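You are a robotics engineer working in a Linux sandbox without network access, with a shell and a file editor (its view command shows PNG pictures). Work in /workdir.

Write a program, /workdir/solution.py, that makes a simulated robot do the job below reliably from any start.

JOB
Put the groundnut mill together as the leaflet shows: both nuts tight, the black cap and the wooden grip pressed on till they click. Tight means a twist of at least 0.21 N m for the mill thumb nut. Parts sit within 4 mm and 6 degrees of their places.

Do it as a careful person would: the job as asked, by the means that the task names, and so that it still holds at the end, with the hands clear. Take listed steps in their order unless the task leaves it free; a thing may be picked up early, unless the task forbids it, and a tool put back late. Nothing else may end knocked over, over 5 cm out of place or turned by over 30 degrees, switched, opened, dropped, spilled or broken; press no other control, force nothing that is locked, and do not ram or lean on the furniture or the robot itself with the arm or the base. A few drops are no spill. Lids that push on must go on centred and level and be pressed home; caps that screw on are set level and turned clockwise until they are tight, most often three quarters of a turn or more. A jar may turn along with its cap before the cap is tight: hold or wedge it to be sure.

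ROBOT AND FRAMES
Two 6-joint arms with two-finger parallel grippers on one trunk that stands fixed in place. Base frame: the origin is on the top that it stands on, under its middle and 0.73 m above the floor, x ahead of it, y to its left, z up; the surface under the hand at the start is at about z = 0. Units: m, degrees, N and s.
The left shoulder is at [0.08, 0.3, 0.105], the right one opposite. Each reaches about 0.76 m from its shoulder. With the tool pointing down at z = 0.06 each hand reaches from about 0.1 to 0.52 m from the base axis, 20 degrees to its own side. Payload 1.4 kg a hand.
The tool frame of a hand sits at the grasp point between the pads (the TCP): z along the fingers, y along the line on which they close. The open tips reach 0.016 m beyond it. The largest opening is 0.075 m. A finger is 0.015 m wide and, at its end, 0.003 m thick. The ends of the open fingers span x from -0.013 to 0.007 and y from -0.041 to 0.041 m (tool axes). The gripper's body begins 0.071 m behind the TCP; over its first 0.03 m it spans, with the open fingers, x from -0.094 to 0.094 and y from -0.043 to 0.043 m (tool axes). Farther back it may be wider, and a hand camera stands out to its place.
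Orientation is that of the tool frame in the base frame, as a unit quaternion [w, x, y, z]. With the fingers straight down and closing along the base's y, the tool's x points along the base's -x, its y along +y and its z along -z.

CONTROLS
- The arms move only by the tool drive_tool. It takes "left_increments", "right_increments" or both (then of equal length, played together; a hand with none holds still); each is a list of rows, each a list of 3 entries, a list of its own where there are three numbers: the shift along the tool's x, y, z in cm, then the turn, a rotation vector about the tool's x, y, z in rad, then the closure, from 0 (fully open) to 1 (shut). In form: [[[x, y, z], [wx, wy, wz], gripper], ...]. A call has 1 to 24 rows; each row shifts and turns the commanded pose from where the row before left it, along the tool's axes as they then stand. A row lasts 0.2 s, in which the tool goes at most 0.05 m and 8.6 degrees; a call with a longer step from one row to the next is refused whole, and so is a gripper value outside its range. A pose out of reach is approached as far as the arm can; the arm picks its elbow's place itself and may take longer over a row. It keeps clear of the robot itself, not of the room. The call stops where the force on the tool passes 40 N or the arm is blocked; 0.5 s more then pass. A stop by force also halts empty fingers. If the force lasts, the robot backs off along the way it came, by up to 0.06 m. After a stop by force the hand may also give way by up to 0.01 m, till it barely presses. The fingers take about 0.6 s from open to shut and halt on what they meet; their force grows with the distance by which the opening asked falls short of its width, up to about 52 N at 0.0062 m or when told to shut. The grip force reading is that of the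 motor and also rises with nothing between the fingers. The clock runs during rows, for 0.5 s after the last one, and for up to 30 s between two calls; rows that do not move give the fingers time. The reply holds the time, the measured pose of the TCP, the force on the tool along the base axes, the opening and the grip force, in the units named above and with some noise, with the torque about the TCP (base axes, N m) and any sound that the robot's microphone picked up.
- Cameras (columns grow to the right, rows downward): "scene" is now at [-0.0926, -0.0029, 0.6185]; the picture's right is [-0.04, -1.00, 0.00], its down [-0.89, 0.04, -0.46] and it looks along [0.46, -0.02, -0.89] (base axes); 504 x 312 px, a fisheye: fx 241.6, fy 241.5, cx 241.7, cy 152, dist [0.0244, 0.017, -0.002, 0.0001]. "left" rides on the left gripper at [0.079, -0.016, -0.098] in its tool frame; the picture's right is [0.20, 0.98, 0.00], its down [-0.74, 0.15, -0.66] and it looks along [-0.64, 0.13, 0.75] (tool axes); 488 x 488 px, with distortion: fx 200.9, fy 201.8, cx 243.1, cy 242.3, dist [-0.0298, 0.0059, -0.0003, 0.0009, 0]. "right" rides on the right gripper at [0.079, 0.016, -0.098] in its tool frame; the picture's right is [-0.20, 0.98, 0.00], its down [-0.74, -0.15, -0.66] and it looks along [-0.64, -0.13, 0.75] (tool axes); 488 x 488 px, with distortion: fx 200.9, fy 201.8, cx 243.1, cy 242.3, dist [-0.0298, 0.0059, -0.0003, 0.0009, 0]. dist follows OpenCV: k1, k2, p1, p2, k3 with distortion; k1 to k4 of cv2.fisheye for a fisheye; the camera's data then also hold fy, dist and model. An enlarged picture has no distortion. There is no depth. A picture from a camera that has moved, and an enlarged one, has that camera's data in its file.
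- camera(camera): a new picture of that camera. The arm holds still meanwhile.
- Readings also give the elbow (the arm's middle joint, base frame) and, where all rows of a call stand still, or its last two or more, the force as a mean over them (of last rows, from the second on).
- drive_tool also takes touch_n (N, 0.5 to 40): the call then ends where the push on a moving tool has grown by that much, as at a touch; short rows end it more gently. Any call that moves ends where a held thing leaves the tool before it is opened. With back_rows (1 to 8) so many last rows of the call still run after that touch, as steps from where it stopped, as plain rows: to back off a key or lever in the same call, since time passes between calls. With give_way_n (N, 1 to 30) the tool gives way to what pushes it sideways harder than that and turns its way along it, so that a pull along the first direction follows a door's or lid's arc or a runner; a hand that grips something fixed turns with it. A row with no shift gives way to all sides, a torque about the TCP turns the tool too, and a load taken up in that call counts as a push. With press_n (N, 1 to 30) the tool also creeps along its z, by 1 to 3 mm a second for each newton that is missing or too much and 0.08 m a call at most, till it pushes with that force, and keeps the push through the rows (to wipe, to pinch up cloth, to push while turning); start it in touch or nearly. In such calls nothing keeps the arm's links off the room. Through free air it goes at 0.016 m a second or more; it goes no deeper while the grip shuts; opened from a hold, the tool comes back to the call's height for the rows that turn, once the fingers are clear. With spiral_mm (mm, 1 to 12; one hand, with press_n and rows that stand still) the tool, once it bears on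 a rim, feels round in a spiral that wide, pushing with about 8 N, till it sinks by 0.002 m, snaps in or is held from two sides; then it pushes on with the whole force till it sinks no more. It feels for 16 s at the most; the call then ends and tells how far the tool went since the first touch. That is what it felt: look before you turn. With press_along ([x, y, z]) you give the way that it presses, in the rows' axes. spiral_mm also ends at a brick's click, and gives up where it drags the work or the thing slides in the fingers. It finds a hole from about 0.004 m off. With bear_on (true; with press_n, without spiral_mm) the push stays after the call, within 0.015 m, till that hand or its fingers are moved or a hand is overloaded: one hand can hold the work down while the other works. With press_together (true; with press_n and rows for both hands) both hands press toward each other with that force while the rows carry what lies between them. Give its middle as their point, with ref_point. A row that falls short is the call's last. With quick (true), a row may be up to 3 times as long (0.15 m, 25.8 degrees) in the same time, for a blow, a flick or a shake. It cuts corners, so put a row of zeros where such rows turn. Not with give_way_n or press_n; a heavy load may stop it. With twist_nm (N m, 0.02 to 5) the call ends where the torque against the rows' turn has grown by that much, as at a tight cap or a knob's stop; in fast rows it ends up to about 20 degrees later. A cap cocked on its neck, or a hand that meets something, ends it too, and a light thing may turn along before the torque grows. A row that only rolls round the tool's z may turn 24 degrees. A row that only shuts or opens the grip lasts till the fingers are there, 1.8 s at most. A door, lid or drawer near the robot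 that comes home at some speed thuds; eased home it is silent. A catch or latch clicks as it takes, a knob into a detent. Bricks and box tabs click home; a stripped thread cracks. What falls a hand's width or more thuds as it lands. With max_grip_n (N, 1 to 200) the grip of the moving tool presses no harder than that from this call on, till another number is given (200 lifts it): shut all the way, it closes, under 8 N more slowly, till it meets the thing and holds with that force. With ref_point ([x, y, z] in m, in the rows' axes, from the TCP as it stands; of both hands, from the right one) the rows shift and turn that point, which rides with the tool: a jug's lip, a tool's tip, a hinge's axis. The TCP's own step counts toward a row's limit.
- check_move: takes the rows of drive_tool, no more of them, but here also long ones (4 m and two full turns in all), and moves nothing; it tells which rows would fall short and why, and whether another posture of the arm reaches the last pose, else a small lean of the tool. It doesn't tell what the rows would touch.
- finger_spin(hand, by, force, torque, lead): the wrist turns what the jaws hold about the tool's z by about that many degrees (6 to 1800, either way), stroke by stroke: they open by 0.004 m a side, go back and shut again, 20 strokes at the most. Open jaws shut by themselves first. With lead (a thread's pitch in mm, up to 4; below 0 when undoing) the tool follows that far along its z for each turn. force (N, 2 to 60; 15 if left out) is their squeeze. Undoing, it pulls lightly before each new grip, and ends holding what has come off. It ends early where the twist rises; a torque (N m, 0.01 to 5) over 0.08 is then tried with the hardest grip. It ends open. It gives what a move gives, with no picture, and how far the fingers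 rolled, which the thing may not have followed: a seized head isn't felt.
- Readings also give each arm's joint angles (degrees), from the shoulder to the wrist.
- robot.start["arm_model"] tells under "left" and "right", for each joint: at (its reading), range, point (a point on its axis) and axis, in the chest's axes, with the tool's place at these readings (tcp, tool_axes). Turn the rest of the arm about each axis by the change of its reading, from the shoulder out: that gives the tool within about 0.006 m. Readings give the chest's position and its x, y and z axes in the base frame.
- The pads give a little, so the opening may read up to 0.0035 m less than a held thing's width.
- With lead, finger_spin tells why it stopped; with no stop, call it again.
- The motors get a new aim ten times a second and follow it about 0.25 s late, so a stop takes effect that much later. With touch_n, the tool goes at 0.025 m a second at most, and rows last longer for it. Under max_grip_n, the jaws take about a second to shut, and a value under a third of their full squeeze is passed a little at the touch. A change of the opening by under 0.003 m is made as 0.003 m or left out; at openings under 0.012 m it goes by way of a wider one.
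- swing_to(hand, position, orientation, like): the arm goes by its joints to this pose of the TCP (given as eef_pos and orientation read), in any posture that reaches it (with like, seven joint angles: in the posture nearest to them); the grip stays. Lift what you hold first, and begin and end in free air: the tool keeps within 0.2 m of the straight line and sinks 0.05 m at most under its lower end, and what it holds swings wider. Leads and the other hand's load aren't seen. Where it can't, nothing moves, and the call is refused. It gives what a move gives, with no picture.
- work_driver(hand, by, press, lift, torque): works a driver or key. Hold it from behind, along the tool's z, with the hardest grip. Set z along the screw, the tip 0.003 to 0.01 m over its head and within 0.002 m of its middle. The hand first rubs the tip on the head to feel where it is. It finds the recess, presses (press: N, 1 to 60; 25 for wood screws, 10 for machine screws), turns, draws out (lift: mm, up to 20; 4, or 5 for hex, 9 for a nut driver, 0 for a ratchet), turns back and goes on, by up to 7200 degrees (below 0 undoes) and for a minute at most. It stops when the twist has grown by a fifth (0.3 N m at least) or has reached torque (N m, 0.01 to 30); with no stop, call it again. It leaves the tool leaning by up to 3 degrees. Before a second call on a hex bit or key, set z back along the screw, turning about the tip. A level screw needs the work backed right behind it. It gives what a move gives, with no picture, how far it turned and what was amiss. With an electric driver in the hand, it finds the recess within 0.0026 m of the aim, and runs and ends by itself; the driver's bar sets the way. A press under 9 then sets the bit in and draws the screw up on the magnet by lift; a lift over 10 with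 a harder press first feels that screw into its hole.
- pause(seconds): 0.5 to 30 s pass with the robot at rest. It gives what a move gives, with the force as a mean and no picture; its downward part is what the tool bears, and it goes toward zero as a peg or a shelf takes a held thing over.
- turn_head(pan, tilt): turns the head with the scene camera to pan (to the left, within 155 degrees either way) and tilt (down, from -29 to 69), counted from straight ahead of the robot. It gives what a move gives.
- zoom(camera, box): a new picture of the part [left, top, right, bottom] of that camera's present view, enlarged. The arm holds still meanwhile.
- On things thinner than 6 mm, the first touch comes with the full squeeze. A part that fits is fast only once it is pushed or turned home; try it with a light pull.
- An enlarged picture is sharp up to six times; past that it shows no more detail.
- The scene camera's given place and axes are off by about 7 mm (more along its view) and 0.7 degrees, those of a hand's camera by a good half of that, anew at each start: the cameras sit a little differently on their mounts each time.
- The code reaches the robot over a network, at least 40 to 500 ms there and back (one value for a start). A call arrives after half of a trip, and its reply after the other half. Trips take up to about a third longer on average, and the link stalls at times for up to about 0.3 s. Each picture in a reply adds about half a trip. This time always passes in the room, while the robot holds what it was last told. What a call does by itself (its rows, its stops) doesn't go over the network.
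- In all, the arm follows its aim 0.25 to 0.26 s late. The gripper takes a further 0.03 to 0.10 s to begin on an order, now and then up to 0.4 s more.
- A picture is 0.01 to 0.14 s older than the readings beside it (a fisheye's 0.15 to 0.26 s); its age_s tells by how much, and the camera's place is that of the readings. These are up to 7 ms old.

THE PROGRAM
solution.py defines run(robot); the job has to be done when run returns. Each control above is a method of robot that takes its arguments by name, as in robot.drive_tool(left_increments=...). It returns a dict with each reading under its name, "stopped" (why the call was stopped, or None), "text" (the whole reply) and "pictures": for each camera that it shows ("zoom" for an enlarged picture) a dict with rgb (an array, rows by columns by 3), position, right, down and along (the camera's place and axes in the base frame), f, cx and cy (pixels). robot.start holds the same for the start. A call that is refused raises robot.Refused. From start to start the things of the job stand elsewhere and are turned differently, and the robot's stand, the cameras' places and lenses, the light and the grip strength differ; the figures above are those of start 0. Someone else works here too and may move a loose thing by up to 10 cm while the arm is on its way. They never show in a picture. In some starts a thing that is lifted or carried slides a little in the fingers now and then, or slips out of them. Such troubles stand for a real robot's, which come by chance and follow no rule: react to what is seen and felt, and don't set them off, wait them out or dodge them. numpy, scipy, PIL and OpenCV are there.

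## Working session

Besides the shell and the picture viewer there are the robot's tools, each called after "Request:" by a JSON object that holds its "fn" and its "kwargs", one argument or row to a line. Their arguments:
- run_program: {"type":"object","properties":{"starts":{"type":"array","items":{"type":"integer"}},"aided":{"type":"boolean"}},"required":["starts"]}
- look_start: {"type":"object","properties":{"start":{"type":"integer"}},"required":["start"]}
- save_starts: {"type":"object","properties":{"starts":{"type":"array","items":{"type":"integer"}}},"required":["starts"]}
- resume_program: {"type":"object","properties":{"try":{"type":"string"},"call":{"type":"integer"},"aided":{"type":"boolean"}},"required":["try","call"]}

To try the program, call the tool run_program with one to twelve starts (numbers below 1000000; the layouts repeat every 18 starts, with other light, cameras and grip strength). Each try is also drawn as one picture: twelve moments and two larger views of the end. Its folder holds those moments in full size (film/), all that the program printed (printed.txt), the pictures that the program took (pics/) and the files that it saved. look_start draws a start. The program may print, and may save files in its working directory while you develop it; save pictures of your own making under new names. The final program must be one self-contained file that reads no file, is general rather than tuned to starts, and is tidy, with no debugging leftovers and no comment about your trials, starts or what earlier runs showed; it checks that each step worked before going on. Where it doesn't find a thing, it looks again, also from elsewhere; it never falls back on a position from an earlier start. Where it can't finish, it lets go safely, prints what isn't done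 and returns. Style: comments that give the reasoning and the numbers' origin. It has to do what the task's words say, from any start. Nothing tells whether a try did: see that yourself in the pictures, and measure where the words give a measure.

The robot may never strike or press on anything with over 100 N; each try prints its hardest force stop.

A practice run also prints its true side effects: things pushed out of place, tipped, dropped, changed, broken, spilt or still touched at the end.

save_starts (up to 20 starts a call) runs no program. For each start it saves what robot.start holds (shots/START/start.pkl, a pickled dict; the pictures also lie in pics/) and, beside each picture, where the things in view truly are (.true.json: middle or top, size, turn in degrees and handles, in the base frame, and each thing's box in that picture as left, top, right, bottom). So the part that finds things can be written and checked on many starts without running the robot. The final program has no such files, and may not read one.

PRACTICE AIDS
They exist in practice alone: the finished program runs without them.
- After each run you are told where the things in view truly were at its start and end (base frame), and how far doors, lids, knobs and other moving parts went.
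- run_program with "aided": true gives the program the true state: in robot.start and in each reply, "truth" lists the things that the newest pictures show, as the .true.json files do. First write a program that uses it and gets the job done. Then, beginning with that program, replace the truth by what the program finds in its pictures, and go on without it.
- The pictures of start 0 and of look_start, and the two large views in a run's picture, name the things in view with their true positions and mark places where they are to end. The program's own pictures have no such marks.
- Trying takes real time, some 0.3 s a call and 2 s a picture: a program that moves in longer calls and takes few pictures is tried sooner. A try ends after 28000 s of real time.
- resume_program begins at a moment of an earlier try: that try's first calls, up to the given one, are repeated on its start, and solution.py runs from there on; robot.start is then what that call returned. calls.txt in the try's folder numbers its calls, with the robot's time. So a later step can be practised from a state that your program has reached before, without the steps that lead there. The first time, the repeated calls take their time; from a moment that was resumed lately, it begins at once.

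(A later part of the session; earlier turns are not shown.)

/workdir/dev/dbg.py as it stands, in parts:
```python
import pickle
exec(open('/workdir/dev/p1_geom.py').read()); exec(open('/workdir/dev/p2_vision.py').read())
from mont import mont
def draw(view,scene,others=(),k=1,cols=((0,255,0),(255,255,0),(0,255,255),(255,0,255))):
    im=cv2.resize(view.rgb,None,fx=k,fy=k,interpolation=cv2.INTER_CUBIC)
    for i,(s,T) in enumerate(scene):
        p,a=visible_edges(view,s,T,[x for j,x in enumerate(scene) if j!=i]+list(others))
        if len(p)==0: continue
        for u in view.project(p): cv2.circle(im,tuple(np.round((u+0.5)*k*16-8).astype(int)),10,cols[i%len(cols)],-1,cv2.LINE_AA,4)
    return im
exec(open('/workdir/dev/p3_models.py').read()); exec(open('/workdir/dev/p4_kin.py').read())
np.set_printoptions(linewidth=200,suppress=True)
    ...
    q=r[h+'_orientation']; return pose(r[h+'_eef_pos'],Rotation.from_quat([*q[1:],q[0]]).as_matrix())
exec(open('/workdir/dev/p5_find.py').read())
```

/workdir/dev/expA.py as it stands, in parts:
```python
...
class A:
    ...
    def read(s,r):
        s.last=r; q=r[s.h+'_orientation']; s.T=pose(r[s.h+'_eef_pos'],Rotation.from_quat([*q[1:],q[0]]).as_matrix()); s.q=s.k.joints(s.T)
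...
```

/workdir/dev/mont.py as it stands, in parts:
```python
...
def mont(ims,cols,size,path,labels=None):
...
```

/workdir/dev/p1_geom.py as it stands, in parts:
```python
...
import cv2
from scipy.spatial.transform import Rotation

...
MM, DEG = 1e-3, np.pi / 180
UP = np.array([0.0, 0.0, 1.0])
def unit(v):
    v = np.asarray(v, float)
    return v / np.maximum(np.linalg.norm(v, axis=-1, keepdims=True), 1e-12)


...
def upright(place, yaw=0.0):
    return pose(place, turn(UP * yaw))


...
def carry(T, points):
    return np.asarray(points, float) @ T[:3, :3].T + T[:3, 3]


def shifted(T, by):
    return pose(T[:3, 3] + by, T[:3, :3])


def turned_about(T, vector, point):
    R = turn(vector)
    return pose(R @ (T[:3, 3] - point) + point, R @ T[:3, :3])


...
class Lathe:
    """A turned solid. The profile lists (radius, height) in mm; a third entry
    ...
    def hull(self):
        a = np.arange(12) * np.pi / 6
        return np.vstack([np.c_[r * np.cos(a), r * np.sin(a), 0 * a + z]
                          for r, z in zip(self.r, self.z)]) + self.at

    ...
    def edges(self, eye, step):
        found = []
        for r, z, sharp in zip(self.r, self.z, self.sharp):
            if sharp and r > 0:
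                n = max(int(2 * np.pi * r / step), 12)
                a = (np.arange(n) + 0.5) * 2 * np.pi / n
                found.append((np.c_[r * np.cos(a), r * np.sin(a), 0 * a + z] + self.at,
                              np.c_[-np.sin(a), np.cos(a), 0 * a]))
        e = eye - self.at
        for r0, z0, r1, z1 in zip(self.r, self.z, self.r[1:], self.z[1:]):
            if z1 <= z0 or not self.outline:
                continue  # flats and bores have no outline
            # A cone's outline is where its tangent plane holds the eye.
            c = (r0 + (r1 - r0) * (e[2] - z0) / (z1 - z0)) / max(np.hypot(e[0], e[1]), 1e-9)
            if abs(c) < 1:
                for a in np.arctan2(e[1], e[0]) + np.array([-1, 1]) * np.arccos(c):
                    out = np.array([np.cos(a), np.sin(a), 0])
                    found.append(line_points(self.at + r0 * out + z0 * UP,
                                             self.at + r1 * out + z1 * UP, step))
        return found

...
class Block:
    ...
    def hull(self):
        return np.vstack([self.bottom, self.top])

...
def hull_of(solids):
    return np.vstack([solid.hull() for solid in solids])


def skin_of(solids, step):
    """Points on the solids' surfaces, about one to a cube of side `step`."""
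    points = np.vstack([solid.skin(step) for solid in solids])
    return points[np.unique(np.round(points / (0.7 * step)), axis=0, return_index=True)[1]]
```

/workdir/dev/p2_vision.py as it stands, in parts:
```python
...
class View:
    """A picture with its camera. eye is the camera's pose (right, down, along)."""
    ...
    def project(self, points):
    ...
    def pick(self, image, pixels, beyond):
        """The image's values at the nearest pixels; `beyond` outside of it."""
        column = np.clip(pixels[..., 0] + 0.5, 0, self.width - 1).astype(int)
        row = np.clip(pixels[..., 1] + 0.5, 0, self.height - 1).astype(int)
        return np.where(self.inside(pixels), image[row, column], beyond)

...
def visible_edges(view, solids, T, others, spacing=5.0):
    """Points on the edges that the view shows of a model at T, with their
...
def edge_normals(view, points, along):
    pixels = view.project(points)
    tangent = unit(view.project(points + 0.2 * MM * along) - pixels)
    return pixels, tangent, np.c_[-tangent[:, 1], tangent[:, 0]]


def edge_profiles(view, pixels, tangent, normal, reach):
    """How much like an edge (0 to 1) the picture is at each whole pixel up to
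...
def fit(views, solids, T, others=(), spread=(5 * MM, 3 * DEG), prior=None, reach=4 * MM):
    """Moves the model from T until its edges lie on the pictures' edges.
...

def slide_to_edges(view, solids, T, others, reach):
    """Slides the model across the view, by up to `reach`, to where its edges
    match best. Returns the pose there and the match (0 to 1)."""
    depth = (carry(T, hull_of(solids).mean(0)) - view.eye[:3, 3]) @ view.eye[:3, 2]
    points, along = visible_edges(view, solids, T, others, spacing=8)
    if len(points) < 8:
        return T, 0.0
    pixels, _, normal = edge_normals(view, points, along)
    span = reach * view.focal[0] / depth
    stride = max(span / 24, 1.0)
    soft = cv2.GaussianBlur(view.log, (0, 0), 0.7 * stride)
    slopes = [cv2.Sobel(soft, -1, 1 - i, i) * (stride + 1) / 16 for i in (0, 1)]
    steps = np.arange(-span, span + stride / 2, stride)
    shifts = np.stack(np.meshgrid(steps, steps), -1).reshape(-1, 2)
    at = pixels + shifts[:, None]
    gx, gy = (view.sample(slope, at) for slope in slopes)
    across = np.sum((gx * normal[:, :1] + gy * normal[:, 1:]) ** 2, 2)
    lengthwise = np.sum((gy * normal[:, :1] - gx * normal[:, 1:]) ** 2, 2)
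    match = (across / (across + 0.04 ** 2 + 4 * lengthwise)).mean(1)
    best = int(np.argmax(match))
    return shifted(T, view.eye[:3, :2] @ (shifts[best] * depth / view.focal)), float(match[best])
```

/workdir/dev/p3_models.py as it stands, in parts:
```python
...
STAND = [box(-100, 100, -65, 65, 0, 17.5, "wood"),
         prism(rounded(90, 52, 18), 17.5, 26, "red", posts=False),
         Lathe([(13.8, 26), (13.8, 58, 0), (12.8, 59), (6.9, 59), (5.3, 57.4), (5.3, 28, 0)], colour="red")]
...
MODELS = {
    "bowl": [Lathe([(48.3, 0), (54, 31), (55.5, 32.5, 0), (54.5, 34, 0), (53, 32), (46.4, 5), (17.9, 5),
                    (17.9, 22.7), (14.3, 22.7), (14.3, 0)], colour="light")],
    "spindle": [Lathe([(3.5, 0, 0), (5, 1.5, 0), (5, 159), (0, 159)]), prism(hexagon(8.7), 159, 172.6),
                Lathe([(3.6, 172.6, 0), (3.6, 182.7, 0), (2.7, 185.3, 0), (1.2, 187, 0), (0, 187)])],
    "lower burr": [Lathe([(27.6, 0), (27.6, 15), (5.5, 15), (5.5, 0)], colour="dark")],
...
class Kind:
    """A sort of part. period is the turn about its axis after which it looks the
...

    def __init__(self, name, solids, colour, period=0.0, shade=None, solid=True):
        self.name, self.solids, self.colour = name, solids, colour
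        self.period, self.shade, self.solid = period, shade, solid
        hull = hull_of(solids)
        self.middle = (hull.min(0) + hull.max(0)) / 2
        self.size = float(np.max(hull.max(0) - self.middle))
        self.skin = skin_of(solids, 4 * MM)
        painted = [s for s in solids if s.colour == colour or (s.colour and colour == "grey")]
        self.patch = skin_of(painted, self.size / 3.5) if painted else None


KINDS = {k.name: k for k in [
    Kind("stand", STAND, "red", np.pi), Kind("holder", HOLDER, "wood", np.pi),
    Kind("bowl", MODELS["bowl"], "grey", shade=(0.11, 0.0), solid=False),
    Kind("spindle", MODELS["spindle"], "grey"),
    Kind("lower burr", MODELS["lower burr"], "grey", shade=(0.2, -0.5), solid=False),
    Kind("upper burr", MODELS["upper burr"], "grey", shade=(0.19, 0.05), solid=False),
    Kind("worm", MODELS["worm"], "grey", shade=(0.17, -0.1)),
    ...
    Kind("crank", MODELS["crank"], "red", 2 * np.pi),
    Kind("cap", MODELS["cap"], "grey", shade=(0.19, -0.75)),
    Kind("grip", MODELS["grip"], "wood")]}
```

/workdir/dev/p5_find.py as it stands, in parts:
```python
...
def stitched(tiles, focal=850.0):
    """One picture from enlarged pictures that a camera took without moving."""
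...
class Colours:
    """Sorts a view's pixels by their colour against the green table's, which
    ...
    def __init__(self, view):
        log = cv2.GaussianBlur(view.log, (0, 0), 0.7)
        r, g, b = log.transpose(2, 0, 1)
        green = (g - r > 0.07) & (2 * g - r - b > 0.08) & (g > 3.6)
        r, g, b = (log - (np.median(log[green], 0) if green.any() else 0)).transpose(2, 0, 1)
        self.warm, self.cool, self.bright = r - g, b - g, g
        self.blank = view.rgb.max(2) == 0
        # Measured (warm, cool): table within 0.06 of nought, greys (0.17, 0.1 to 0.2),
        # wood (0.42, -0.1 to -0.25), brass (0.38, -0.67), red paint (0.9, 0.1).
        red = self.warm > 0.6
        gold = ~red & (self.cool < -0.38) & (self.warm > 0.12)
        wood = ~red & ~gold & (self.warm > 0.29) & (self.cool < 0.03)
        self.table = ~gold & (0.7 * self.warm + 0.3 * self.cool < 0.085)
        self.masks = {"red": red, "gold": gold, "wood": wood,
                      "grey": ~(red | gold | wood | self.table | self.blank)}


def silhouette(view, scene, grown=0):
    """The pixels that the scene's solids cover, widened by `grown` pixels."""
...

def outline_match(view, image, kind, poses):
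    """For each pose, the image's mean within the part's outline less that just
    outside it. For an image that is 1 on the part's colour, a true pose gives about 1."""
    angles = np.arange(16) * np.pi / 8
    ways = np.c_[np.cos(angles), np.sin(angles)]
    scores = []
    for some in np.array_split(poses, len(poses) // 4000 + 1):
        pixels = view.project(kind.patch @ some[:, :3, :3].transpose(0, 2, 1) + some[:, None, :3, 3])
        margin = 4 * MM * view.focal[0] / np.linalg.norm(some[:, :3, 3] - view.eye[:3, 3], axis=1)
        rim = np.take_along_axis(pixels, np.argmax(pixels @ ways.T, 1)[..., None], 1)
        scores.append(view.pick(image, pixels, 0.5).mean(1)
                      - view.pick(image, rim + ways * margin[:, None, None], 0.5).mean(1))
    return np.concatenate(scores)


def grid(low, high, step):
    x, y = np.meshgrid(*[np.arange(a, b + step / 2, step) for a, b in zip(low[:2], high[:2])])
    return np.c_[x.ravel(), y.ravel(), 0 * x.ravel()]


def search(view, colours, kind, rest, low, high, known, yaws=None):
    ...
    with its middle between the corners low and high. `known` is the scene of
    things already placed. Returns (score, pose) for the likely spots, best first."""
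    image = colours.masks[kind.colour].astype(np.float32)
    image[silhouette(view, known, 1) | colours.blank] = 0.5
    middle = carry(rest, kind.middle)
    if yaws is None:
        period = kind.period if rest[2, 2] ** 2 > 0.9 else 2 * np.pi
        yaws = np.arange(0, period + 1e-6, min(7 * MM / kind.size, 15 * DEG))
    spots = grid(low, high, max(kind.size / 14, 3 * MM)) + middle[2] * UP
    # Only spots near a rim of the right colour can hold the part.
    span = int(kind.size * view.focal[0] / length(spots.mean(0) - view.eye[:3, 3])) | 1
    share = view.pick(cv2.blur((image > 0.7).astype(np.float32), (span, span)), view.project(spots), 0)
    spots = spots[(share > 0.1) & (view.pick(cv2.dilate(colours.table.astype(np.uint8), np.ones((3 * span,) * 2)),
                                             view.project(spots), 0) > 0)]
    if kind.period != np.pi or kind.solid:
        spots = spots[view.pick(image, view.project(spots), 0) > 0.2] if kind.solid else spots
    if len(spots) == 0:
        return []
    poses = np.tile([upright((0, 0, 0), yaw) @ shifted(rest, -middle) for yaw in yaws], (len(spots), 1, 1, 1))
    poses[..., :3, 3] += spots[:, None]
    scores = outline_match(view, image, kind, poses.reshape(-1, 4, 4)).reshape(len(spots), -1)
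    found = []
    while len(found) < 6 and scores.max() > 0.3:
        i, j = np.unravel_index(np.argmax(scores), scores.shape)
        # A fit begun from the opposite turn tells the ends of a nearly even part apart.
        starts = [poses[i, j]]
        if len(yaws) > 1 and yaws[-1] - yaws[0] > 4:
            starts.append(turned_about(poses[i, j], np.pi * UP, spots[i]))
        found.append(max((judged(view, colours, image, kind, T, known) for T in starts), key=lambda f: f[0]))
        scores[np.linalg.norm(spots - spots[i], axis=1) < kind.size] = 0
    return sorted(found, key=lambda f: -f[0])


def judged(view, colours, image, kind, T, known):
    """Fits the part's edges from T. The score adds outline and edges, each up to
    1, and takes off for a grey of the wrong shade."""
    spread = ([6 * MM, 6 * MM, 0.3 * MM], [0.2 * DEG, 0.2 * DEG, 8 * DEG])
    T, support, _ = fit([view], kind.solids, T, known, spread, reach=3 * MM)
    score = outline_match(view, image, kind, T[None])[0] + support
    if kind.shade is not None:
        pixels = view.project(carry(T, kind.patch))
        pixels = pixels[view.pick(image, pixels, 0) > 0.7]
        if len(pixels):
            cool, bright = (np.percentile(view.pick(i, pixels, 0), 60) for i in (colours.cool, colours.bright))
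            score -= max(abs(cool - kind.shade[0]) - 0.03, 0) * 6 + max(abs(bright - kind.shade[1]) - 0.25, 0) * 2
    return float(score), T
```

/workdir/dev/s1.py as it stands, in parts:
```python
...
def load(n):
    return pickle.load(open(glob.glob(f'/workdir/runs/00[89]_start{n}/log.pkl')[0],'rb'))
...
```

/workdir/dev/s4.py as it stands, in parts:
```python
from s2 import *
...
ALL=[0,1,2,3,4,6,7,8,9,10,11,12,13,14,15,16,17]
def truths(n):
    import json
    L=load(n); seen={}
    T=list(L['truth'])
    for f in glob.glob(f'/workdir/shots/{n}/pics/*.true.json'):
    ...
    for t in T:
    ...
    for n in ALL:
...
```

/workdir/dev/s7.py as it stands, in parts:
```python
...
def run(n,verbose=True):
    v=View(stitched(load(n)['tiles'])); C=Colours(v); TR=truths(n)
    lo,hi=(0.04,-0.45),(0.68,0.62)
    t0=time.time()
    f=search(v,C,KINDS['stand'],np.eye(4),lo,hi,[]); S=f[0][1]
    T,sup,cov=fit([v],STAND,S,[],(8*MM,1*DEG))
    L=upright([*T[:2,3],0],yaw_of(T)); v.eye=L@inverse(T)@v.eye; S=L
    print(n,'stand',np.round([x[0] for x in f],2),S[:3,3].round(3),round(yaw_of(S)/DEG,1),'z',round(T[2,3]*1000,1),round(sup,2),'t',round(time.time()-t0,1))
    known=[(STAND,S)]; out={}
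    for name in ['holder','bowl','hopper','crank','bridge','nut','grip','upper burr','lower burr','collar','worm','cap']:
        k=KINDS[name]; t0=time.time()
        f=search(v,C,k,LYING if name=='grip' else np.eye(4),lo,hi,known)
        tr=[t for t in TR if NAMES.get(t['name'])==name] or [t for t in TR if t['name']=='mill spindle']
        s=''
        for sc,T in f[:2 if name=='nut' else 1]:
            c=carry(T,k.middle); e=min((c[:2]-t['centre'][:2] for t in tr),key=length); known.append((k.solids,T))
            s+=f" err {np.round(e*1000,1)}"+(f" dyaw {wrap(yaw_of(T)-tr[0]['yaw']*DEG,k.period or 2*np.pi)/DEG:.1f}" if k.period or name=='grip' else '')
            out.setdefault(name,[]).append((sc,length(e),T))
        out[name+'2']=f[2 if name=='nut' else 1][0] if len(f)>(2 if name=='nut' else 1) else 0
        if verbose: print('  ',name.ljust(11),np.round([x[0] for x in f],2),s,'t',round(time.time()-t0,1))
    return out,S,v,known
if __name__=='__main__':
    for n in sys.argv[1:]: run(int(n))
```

```bash
cd /workdir/dev; python - <<'EOF'
s=open('p5_find.py').read()
s=s.replace('''    if kind.period != np.pi or kind.solid:
        spots = spots[view.pick(image, view.project(spots), 0) > 0.2] if kind.solid else spots
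''','')
s=s.replace('max(kind.size / 14, 3 * MM)','np.clip(kind.size / 10, 3 * MM, 7 * MM)')
open('p5_find.py','w').write(s)
s=open('p3_models.py').read()
s=s.replace(', solid=False','').replace(', solid=True','').replace('self.period, self.shade, self.solid = period, shade, solid','self.period, self.shade = period, shade')
s=s.replace('Kind("stand", STAND, "red", np.pi)','Kind("plate", STAND[1:3], "red", np.pi)')
open('p3_models.py','w').write(s)
s=open('s7.py').read()
s=s.replace("KINDS['stand']","KINDS['plate']").replace("T,sup,cov=fit([v],STAND,S,[],(8*MM,1*DEG))","""T=S
    for reach in (10*MM,4*MM): T,sup,cov=fit([v],STAND,T,[],(10*MM,[0.7*DEG,0.7*DEG,10*DEG]),S,reach)""")
s=s.replace("for n in sys.argv[1:]: run(int(n))","""for n in sys.argv[1:]: run(int(n))
    if len(sys.argv)==1:
        R={n:run(n,False) for n in ALL}
        pickle.dump({n:(r[0],r[1]) for n,r in R.items()},open('layouts.pkl','wb'))
        for k in R[0][0]:
            if k[-1]!='2': print(k.ljust(11),' '.join(f"{min(x[0] for x in R[n][0][k]):.1f}/{R[n][0][k+'2']:.1f}"+('!' if max(x[1] for x in R[n][0][k])>0.02 else '') if k in R[n][0] else '---' for n in ALL))""")
open('s7.py','w').write(s)
EOF
time python s7.py
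```

```text
0 stand [0.81 0.67 0.5  0.48] [0.357 0.022 0.   ] 90.5 z 0.3 0.71 t 0.8
1 stand [0.93 0.69 0.54 0.48] [0.363 0.021 0.   ] 90.3 z 0.7 0.73 t 0.8
2 stand [0.82 0.71 0.55 0.51 0.39] [0.402 0.063 0.   ] 90.1 z 4.7 0.7 t 0.8
3 stand [1.04 0.71 0.47 0.45 0.33] [0.417 0.113 0.   ] 89.9 z -1.4 0.71 t 0.8
4 stand [1.04 0.63 0.5  0.38] [0.364 0.015 0.   ] 89.5 z -2.2 0.73 t 0.8
6 stand [1.06 0.55 0.48 0.45 0.33] [0.411 0.071 0.   ] 90.2 z -0.6 0.72 t 0.8
7 stand [1.01 0.66 0.48 0.45] [0.391 0.059 0.   ] 89.9 z 4.7 0.7 t 0.8
8 stand [1.03 0.6  0.45 0.44] [0.415 0.074 0.   ] 90.3 z 7.6 0.69 t 0.8
9 stand [1.02 0.66 0.49 0.4 ] [0.36  0.029 0.   ] 90.3 z 3.2 0.71 t 0.8
10 stand [1.26 0.68 0.65 0.52 0.23] [0.408 0.271 0.   ] 90.3 z -5.5 0.67 t 0.8
11 stand [0.86 0.63 0.44 0.43 0.19] [0.412 0.02  0.   ] 89.2 z -0.5 0.68 t 0.8
12 stand [1.01 0.7  0.54 0.45] [0.402 0.077 0.   ] 90.8 z -3.1 0.68 t 0.8
13 stand [1.06 0.62 0.5  0.44 0.42 0.41] [0.412 0.106 0.   ] 89.8 z 5.2 0.73 t 0.8
14 stand [0.97 0.71 0.5  0.48 0.43] [0.403 0.276 0.   ] 89.9 z 3.2 0.71 t 0.9
15 stand [0.84 0.69 0.54 0.49] [0.405 0.073 0.   ] 89.8 z 0.9 0.73 t 0.8
16 stand [1.12 0.7  0.48 0.37] [0.415 0.264 0.   ] 90.6 z -4.2 0.7 t 0.9
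17 stand [1.28 0.71 0.52 0.34] [0.403 0.047 0.   ] 88.7 z 3.8 0.72 t 0.8
holder      1.0/0.6 1.1/0.6 1.1/0.7 1.2/1.0 1.5/0.7 1.1/0.6 1.2/0.7 1.0/0.8 1.1/0.8 1.1/0.7 1.2/0.6 1.1/0.7 1.1/0.9 1.1/0.6 1.1/0.7 1.1/0.8 1.2/0.6!
bowl        1.3/0.5 1.4/0.5 1.4/0.4 1.4/0.6 1.3/0.4 1.2/0.5 1.3/0.5! 1.4/0.5 1.4/0.4 1.2/0.5 1.4/0.5 1.3/0.5 1.5/0.6 1.2/0.5 1.4/0.6 1.2/0.5 1.5/0.5!
hopper      1.5/0.5 1.5/0.5 1.5/0.5 1.4/0.5 1.5/0.5 1.5/0.4 1.6/0.4 1.2/0.5 1.5/0.4 1.5/0.4 1.4/0.5 1.4/0.5 1.3/0.5 1.4/0.4 1.2/0.4 1.3/0.6 1.5/0.5!
crank       1.3/0.6 1.3/0.6 1.4/0.6 1.3/0.5 1.4/0.6 1.2/0.5 1.4/0.6! 1.4/0.5 1.3/0.6 1.3/0.6 1.2/0.5 1.3/0.6 1.4/0.5 1.4/0.6 1.5/0.7 1.4/0.6 1.4/0.6!
bridge      1.5/0.6 0.7/0.5! 1.5/0.5 0.7/0.7! 1.4/0.6 1.5/0.6 0.4/0.2! 1.4/0.8 0.6/0.4! 0.8/0.5! 0.8/0.4 1.4/0.5 0.6/0.4! 0.5/0.4! 0.6/0.4! 1.4/0.5 1.5/0.3
nut         1.5/0.7 1.6/0.7 1.5/0.7 1.5/0.7 1.6/0.3 1.4/0.0 1.5/0.6! 1.5/0.0 1.5/0.7 1.6/0.7 1.5/0.7 1.4/0.6 1.5/0.0 1.6/0.7 1.5/0.7 1.6/0.8 1.5/0.7!
grip        1.2/1.0 1.5/0.9 1.6/0.7 1.1/0.7 1.2/0.5 1.5/0.5 1.4/0.7! 1.2/0.9 1.5/0.7 1.4/1.1 1.7/0.7 1.7/0.6 1.5/0.8 1.2/1.1 1.5/0.7 1.5/0.9 1.6/0.7!
upper burr  1.4/0.6 1.4/0.9 1.4/1.0 1.4/1.2 1.5/0.8 1.4/1.3 1.4/1.2 1.5/1.3 1.5/0.8 1.4/0.8 1.5/1.0 1.4/1.3 1.5/1.2 1.5/1.3 1.5/1.3 1.5/1.3 1.5/0.8!
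lower burr  1.4/1.2 1.4/1.2 1.4/1.2 1.3/1.0 1.5/1.2 1.4/1.2 1.5/1.2 1.4/1.2 1.4/1.2 1.4/1.2 1.5/1.2 1.5/1.2 1.4/1.2 1.4/1.1 1.4/1.2 1.4/1.1 1.4/1.2!
collar      1.7/1.1 1.4/0.9 1.7/1.0 1.7/0.9 1.6/1.0 1.7/0.9 1.5/1.0! 1.7/0.5 1.7/1.1 1.7/1.2 1.7/1.1 1.6/1.1 1.6/1.1 1.6/1.0 1.6/1.1 1.7/0.9 1.7/1.0!
worm        1.6/0.2 1.5/0.7 1.6/0.8 1.7/0.6 1.7/0.4 1.7/0.9 1.6/0.9! 1.4/0.8 1.7/0.8 1.7/0.9 1.7/0.2 1.7/0.8 1.7/0.8 1.7/0.7 1.8/0.8 1.7/0.2 1.7/0.8
cap         1.4/0.6 1.3/0.7 1.4/0.8 1.4/0.7 1.3/0.7 0.7/0.6! 1.3/-0.1! 1.3/-0.2 0.7/-0.2! 1.4/-0.1 1.0/0.8 1.3/0.7 -0.2/-0.4! -0.2/-0.4! 1.4/-0.2 1.4/0.7 1.4/0.7!
real	2m10.390s
user	2m9.629s
sys	0m14.387s
```

```bash
cd /workdir/dev; sed -i 's/(share > 0.1)/(share > 0.04)/' p5_find.py; cat > s8.py <<'EOF'
from s7 import *
ims=[]
for n in (6,9,13,14,11,0):
    v=View(stitched(load(n)['tiles'])); C=Colours(v)
    t=[t for t in truths(n) if t['name']=='spindle cap'][0]; u=v.project(t['centre'])[0].astype(int)
    sl=np.s_[u[1]-45:u[1]+45,u[0]-45:u[0]+45]
    ims+= [v.rgb[sl],(np.dstack([C.masks['grey'],C.table,C.masks['wood']])[sl]*255).astype(np.uint8)]
    m=C.masks['grey'][sl]; print(n,t['centre'],np.percentile(C.bright[sl][m],[20,60,80]).round(2),np.percentile(C.cool[sl][m],[20,60,80]).round(2))
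mont(ims,6,220,'/tmp/a.png')
EOF
python s8.py
```

```text
6 [0.41, -0.219, 0.01] [-0.8  -0.64 -0.49] [0.14 0.18 0.19]
9 [0.491, -0.287, 0.01] [-0.69 -0.34 -0.27] [-0.04  0.05  0.17]
13 [0.307, -0.216, 0.01] [-0.81 -0.69 -0.5 ] [0.14 0.18 0.19]
14 [0.322, 0.089, 0.01] [-0.79 -0.62 -0.34] [0.14 0.19 0.2 ]
11 [0.547, -0.059, 0.01] [-0.42  0.21  0.26] [0.08 0.1  0.11]
0 [0.256, -0.098, 0.01] [-0.88 -0.75 -0.62] [0.11 0.18 0.19]
```

View /tmp/a.png

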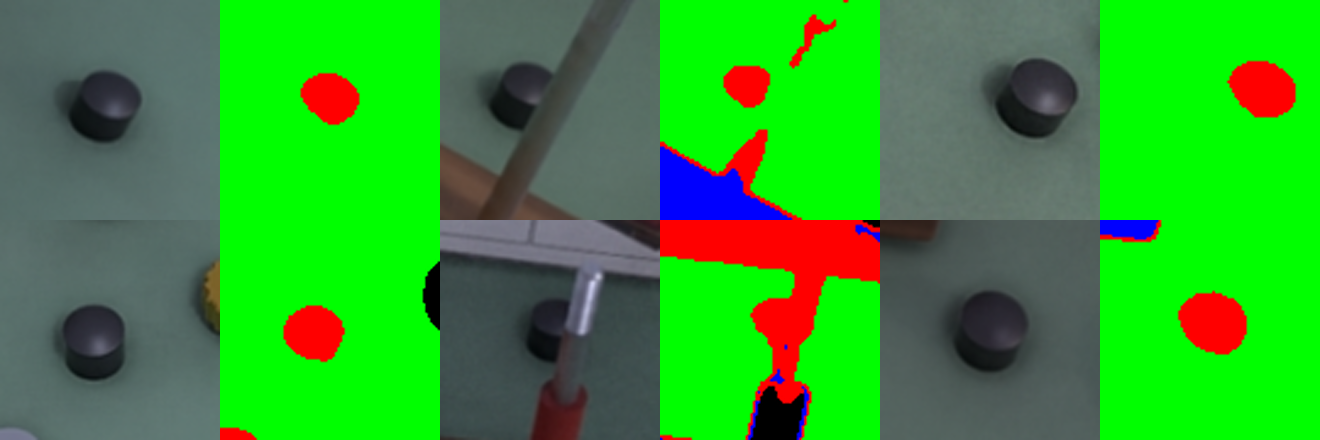

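```bash
cd /workdir/dev; python - <<'EOF'
s=open('p5_find.py').read()
s=s.replace('''        self.table = ~gold & (0.7 * self.warm + 0.3 * self.cool < 0.085)
        self.masks = {"red": red, "gold": gold, "wood": wood,
                      "grey": ~(red | gold | wood | self.table | self.blank)}
''','''        # Black gloss mirrors the table's green, but darker than any shadow.
        self.table = ~gold & (0.7 * self.warm + 0.3 * self.cool < 0.085) & (self.bright > -0.8)
        grey = ~(red | gold | wood | self.table | self.blank)
        self.masks = {"red": red, "gold": gold, "wood": wood,
                      "light": grey & (self.bright > -0.65), "dark": grey & (self.bright < -0.15)}
''')
s=s.replace('''    score = outline_match(view, image, kind, T[None])[0] + support
''','''    if kind.bore:
        # The bore is what tells a burr from the cooker's discs of the same size.
        support = (support + edge_support(view, kind.bore, T, known)) / 2
    score = outline_match(view, image, kind, T[None])[0] + support
''')
open('p5_find.py','w').write(s)
s=open('p2_vision.py').read()
s=s.replace('''def slide_to_edges(''','''def edge_support(view, solids, T, others):
    """The share of a model's visible edges that the picture shows where they should be."""
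    points, along = visible_edges(view, solids, T, others)
    if len(points) < 5:
        return 0.0
    return float(edge_profiles(view, *edge_normals(view, points, along), 2)[0].max(1).mean())


def slide_to_edges(''')
open('p2_vision.py','w').write(s)
s=open('p3_models.py').read()
s=s.replace('period=0.0, shade=None):','period=0.0, shade=None, bore=None):').replace('''        self.period, self.shade = period, shade
''','''        self.period, self.shade = period, shade
        self.bore = bore and [Lathe([bore, (bore[0], bore[1] - 1, 0)])]
''')
s=s.replace('s.colour == colour or (s.colour and colour == "grey")','s.colour == colour')
s=s.replace('MODELS["lower burr"], "grey", shade=(0.2, -0.5)','MODELS["lower burr"], "dark", shade=(0.2, -0.5), bore=(5.5, 15)').replace('MODELS["upper burr"], "grey", shade=(0.19, 0.05)','MODELS["upper burr"], "light", shade=(0.19, 0.05), bore=(5.5, 21)').replace('MODELS["cap"], "grey"','MODELS["cap"], "dark"').replace('"grey"','"light"')
open('p3_models.py','w').write(s)
s=open('s7.py').read()
s=s.replace("known.append((k.solids,T))","known.append((k.solids,T))\n            if name=='holder': known.append((MODELS['spindle'],upright(T[:3,3]+6*MM*UP)))").replace('>0.02 else','>0.035 else')
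s=s.replace("R={n:run(n,False) for n in ALL}","import multiprocessing as mp; cv2.setNumThreads(1); R=dict(zip(ALL,mp.Pool(2).map(job,ALL)))").replace("if __name__=='__main__':","def job(n): return run(n,False)[:2]\nif __name__=='__main__':").replace("    print(n,'stand'","    if verbose: print(n,'stand'")
open('s7.py','w').write(s)
EOF
export OMP_NUM_THREADS=1; time python s7.py
```

```text
holder      1.0/0.6 1.1/0.6 1.1/0.7 1.2/1.0 1.5/0.7 1.1/0.6 1.2/0.7 1.0/0.8 1.1/0.8 1.1/0.7 1.2/0.6 1.1/0.7 1.1/0.9 1.1/0.6 1.1/0.7 1.1/0.8 1.2/0.6
bowl        1.3/0.5 1.4/0.6 1.4/0.4 1.4/0.6 1.3/0.4 1.2/0.5 1.3/0.5 1.4/0.5 1.4/0.4 1.2/0.6 1.4/0.5 1.3/0.5 1.5/0.6 1.2/0.5 1.4/0.6 1.2/0.5 1.5/0.5
hopper      1.5/0.5 1.5/0.5 1.5/0.5 1.4/0.5 1.5/0.5 1.5/0.4 1.6/0.5 1.2/0.5 1.5/0.4 1.5/0.4 1.4/0.5 1.4/0.5 1.3/0.5 1.4/0.5 1.2/0.4 1.3/0.6 1.5/0.5
crank       1.3/0.6 1.3/0.7 1.4/0.6 1.3/0.6 1.4/0.6 1.2/0.5 1.4/0.6 1.4/0.5 1.3/0.6 1.3/0.6 1.2/0.5 1.3/0.6 1.4/0.6 1.4/0.6 1.5/0.7 1.4/0.6 1.4/0.6
bridge      1.5/0.6 0.7/0.6! 1.5/0.5 0.7/0.7! 1.4/0.5 1.5/0.6 0.8/0.4 1.4/0.6 1.5/0.6 0.5/0.4! 0.8/0.7 1.4/0.6 0.6/0.5! 0.6/0.3! 0.6/0.5! 1.4/0.5 1.5/0.3
nut         1.5/0.7 1.6/0.7 1.5/0.7 1.5/0.7 1.6/0.3 1.4/0.0 1.5/0.6 1.5/0.0 1.5/0.7 1.6/0.7 1.5/0.7 1.4/0.6 1.5/0.0 1.6/0.7 1.5/0.7 1.6/0.8 1.5/0.7
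grip        1.2/1.0 1.5/0.9 1.6/0.7 1.1/0.7 1.2/0.5 1.5/0.5 1.4/0.7 1.2/0.9 1.5/0.7 1.4/1.1 1.7/0.7 1.7/0.6 1.5/0.7 1.2/1.1 1.5/0.8 1.5/0.9 1.6/0.7
upper burr  1.6/0.5 1.6/0.8 1.6/1.2 1.5/1.0 1.6/0.6 1.6/1.2 1.6/1.2 1.6/1.2 1.6/0.7 1.6/0.8 1.6/0.9 1.6/1.2 1.6/1.1 1.6/1.2 1.7/1.2 1.6/1.2 1.6/0.7
lower burr  1.7/1.0 1.7/1.1 1.7/1.1 1.6/0.9 1.7/1.0 1.7/1.0 1.7/1.0 1.6/1.0 1.7/1.0 1.6/1.0 1.7/1.1 1.7/1.0 1.5/1.0 1.6/0.9 1.7/1.1 1.6/0.9 1.7/1.0
collar      1.6/1.1 1.4/0.9 1.6/1.0 1.7/0.9 1.6/1.0 1.7/0.8 1.5/1.0 1.7/0.8 1.7/1.0 1.7/1.1 1.7/1.1 1.6/1.1 1.6/1.0 1.6/1.0 1.6/1.0 1.7/0.9 1.7/1.0
worm        1.6/0.3 1.5/0.4 1.6/0.8 1.7/0.6 1.7/0.5 1.7/0.9 1.5/0.9 1.3/0.8 1.7/0.3 1.7/0.9 1.7/0.2 1.7/0.8 1.6/0.8 1.7/0.8 1.7/0.8 1.6/0.7 1.7/0.8
cap         1.6/0.7 1.6/0.7 1.6/0.7 1.6/0.8 1.6/0.6 1.5/0.7 1.5/0.7 1.6/0.7 1.2/0.7 1.5/0.7 1.0/0.7 1.5/0.7 1.6/0.7 1.6/0.7 1.7/0.6 1.5/0.7 1.7/0.6
real	1m30.571s
user	2m29.015s
sys	0m17.909s
```

```bash
cd /workdir/dev; cat > s8.py <<'EOF'
from s7 import *
ims=[]
for n in (1,3,14):
    out,S,v,known=run(n,False); C=Colours(v)
    for name,tn in (('bridge','bridge bar'),('holder','mill spindle'),('grip','crank grip')):
        t=[t for t in truths(n) if t['name']==tn][0]; u=v.project([*t['centre'][:2],0.02])[0].astype(int); r=130 if name=='bridge' else 80
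        sl=np.s_[max(u[1]-r,0):u[1]+r,u[0]-r:u[0]+r]
        ims+= [draw(v,[(KINDS[name].solids,out[name][0][2])])[sl]]
        if name=='bridge': ims+=[(np.dstack([C.masks['light'],C.table,C.masks['dark']])[sl]*255).astype(np.uint8)]
mont(ims,4,330,'/tmp/a.png')
EOF
python s8.py
```

```text
(no output)
```

View /tmp/a.png

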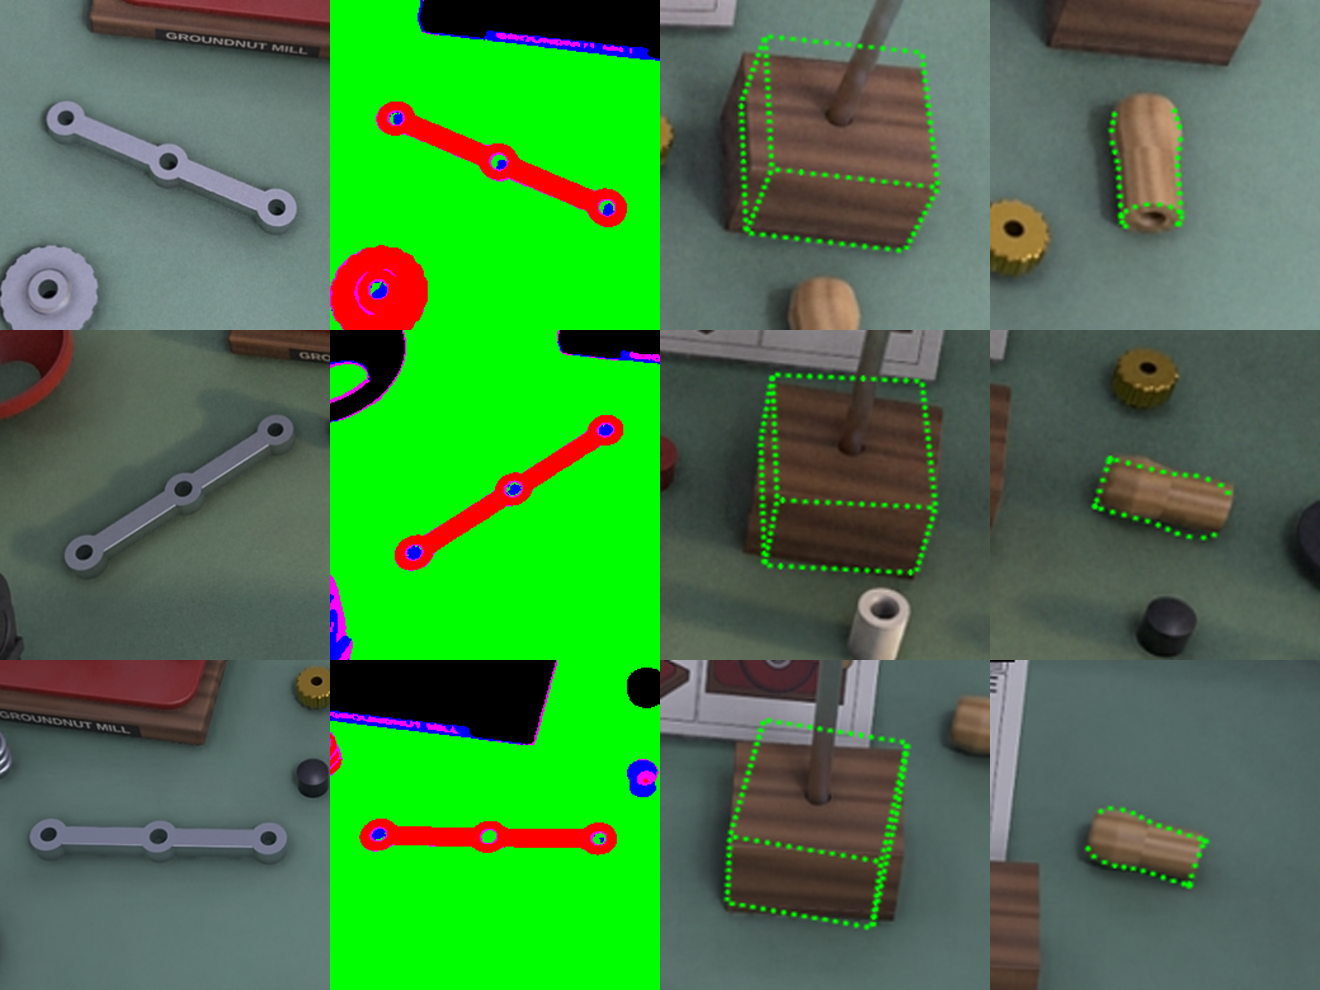

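```bash
cd /workdir/dev; python - <<'EOF'
s=open('p3_models.py').read()
a=s.index('        painted = '); b=s.index('KINDS =')
s=s[:a]+'''        # Points of the main colour: a few well within the part, many on its skin, and its corners.
        painted = [s for s in solids if s.colour == colour] or solids
        self.core = np.vstack([0.7 * skin_of([s], self.size / 3) + 0.3 * s.hull().mean(0) for s in painted])
        self.patch = skin_of(painted, self.size / 8)
        self.corners = hull_of(painted)[ConvexHull(hull_of(painted)).vertices]


'''+s[b:]
open('p3_models.py','w').write(s)
s=open('p1_geom.py').read()
s=s.replace('from scipy.spatial.transform import Rotation','from scipy.spatial import ConvexHull, cKDTree\nfrom scipy.spatial.transform import Rotation')
open('p1_geom.py','w').write(s)
s=open('p5_find.py').read()
a=s.index('def outline_match'); b=s.index('def grid')
s=s[:a]+'''def outline_match(view, image, kind, poses, fine=True):
    """For each pose, the image's mean within the part's outline less that just
    outside it. For an image that is 1 on the part's colour, a true pose gives about 1."""
    def seen(points, poses):
        return view.project(points @ poses[:, :3, :3].transpose(0, 2, 1) + poses[:, None, :3, 3])

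    scores = view.pick(image, seen(kind.patch if fine else kind.core, poses), 0.5).mean(1)
    likely = scores > (0 if fine else 0.55)
    angles = np.linspace(0, 2 * np.pi, 33 if fine else 13)[1:]
    ways = np.c_[np.cos(angles), np.sin(angles)]
    corners = seen(kind.corners, poses[likely])
    rim = np.take_along_axis(corners, np.argmax(corners @ ways.T, 1)[..., None], 1)
    rim = np.concatenate([rim, (rim + np.roll(rim, 1, 1)) / 2], 1)
    ways = np.vstack([ways, unit(ways + np.roll(ways, 1, 0))])
    scale = view.focal[0] / np.linalg.norm(poses[likely, :3, 3] - view.eye[:3, 3], axis=1)
    scores[likely] -= view.pick(image, rim + ways * scale[:, None, None] * (2 if fine else 5) * MM, 0.5).mean(1)
    return np.where(likely, scores, 0)


'''+s[b:]
s=s.replace("    scores = outline_match(view, image, kind, poses.reshape(-1, 4, 4)).reshape(len(spots), -1)\n",
"    scores = np.stack([outline_match(view, image, kind, poses[:, j], False) for j in range(len(yaws))], 1)\n")
a=s.index('        # A fit begun'); b=s.index('        found.append(')
s=s[:a]+'''        # Trying the other quarter turns too tells the ends and sides of a nearly even part apart.
        quarters = range(int(round((yaws[-1] - yaws[0]) / (np.pi / 2))) or 1)
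        starts = [turned_about(poses[i, j], n * np.pi / 2 * UP, spots[i]) for n in quarters]
'''+s[b:]
s=s.replace('''    spread = ([6 * MM, 6 * MM, 0.3 * MM], [0.2 * DEG, 0.2 * DEG, 8 * DEG])
''','''    for step in (3 * MM, 2 * MM, 1 * MM):
        turns = (0, -0.7, 0.7) if kind.period or abs(T[2, 2]) < 0.9 else (0,)
        near = np.array([shifted(turned_about(T, UP * n * step / kind.size, carry(T, kind.middle)), by)
                         for by in grid([-step] * 2, [step] * 2, step) for n in turns])
        scores = outline_match(view, image, kind, near)
        T = near[np.argmax(scores)]
    if scores.max() < 0.3:
        return float(scores.max()), T
    spread = ([3 * MM, 3 * MM, 0.3 * MM], [0.2 * DEG, 0.2 * DEG, 5 * DEG])
''').replace('reach=3 * MM','reach=2 * MM')
open('p5_find.py','w').write(s)
EOF
export OMP_NUM_THREADS=1; time python s7.py
```

```text
holder      1.5/0.6 1.6/0.7 1.5/0.7 1.4/0.9 1.6/0.7 1.4/0.7 1.5/0.7 1.4/0.9 1.5/0.9 1.5/0.8 1.6/0.7 1.5/0.7 1.5/1.0 1.0/1.0 1.6/0.6 1.5/0.8 1.5/0.7
bowl        1.2/0.4 1.4/0.5 1.2/0.4 1.2/0.5 1.4/0.5 1.4/0.5 1.0/0.6 1.4/0.6 1.3/0.3 1.2/0.6 1.3/0.5 1.1/0.5 1.4/0.5 1.2/0.5 1.4/0.6 1.3/0.6 1.4/0.5
hopper      1.5/0.0 0.5/0.0! 1.5/0.5 1.3/0.0 1.5/0.0 1.4/0.0 0.5/0.4 1.5/0.0 1.4/0.0 0.5/0.0 1.5/0.0 0.5/0.3 1.5/0.0 0.6/0.0 1.4/0.0 1.4/0.0 0.5/0.0!
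crank       1.4/0.7 1.5/0.8 1.1/0.7 1.4/0.6 1.5/0.6 1.3/0.6 1.4/0.7 1.5/0.7 1.4/0.6 1.3/0.8 1.3/0.7 1.4/0.8 1.5/0.6 1.5/0.9 1.6/0.6 1.5/0.6 1.4/0.8
bridge      1.4/0.7 1.4/0.7 1.2/0.7 1.2/0.8 1.4/0.7 1.6/0.6 1.6/0.4 1.4/0.7 1.4/0.7 0.9/0.8 1.4/0.7 1.3/0.8 1.3/0.7 1.3/0.7 1.4/0.6 1.3/0.6 1.4/0.4
nut         1.6/1.6 1.6/1.6 1.6/1.6 1.6/1.6 1.6/1.6 1.5/1.4 1.6/1.6 1.6/1.6 1.6/1.6 1.6/1.6 1.6/1.6 1.5/1.5 1.5/1.5 1.6/0.7 1.6/0.7 1.6/0.7 1.6/1.6
grip        1.2/0.3 1.6/0.5 1.4/0.9 1.4/0.6 1.2/0.6 1.5/0.9 1.4/0.9 1.3/0.8 1.5/0.5 1.4/1.0 1.7/0.6 1.7/0.9 1.5/0.6 1.3/0.9 1.5/0.5 1.5/0.9 1.6/0.5
upper burr  1.6/0.5 1.6/0.7 1.6/0.4 1.5/1.1 1.6/0.7 1.6/1.1 1.6/1.0 1.6/1.1 1.6/0.6 1.6/1.2 1.6/0.8 1.5/1.0 1.6/1.2 1.6/1.2 1.6/1.2 1.6/1.2 1.6/1.1
lower burr  1.7/1.1 1.7/1.1 1.7/1.2 1.7/1.0 1.8/1.1 1.7/1.1 1.8/1.2 1.6/1.1 1.7/1.1 1.7/1.1 1.7/1.1 1.7/1.2 1.6/1.1 1.7/1.0 1.7/1.2 1.6/1.0 1.7/1.1
collar      1.7/0.9 1.5/0.9 1.7/1.1 1.7/0.9 1.6/0.9 1.7/0.8 1.5/1.0 1.7/0.8 1.7/0.9 1.7/1.1 1.7/1.0 1.7/0.9 1.7/1.0 1.7/1.7 1.7/1.0 1.7/0.8 1.7/0.9
worm        1.6/0.1 1.5/0.4 1.6/0.7 1.7/0.6 1.7/0.4 1.6/0.7 1.5/0.7 0.8/0.7! 1.7/0.2 1.7/0.6 1.7/0.1 1.7/0.8 1.6/0.8 1.7/0.7 1.7/0.7 1.6/0.7 1.7/0.7
cap         1.6/0.5 1.6/0.6 1.7/0.4 1.6/0.8 1.6/0.5 1.5/0.5 1.6/0.5 1.6/0.4 1.2/0.4 1.5/0.6 1.0/0.4 1.6/1.6 1.6/0.7 1.6/0.4 1.7/1.7 1.5/0.5 1.7/0.6
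real	1m10.999s
user	2m6.182s
sys	0m5.211s
```

```bash
cd /workdir/dev; sed -i 's/axis=1) < kind.size\] = 0/axis=1) < kind.size + 8 * MM] = 0/' p5_find.py; cat > s8.py <<'EOF'
from s7 import *
ims=[]
for n,name,tn in ((1,'hopper','mill hopper'),(7,'hopper','mill hopper'),(10,'bridge','bridge bar'),(14,'holder','mill spindle'),(8,'worm','feed worm'),(7,'bowl','paste bowl')):
    out,S,v,known=run(n,False); C=Colours(v)
    t=[t for t in truths(n) if t['name']==tn][0]; u=v.project([*t['centre'][:2],0.02])[0].astype(int); r=130 if name in('bridge','hopper') else 80
    sl=np.s_[max(u[1]-r,0):u[1]+r,u[0]-r:u[0]+r]
    ims+= [draw(v,[(KINDS[name].solids,out[name][0][2])])[sl]]
    ims+=[(np.dstack([C.masks[KINDS[name].colour],C.table,silhouette(v,known[:1],1)])[sl]*255).astype(np.uint8)]
mont(ims,4,300,'/tmp/a.png')
print({k:(len(v.core),len(v.patch),len(v.corners)) for k,v in KINDS.items()})
EOF
python s8.py
```

```text
{'plate': (57, 365, 44), 'holder': (171, 1013, 8), 'bowl': (126, 779, 36), 'spindle': (11, 73, 78), 'lower burr': (88, 574, 24), 'upper burr': (107, 671, 36), 'worm': (210, 1057, 48), 'hopper': (65, 407, 48), 'bridge': (38, 175, 28), 'nut': (197, 1145, 48), 'collar': (186, 1129, 24), 'crank': (32, 196, 28), 'cap': (167, 1150, 37), 'grip': (92, 531, 60)}
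```

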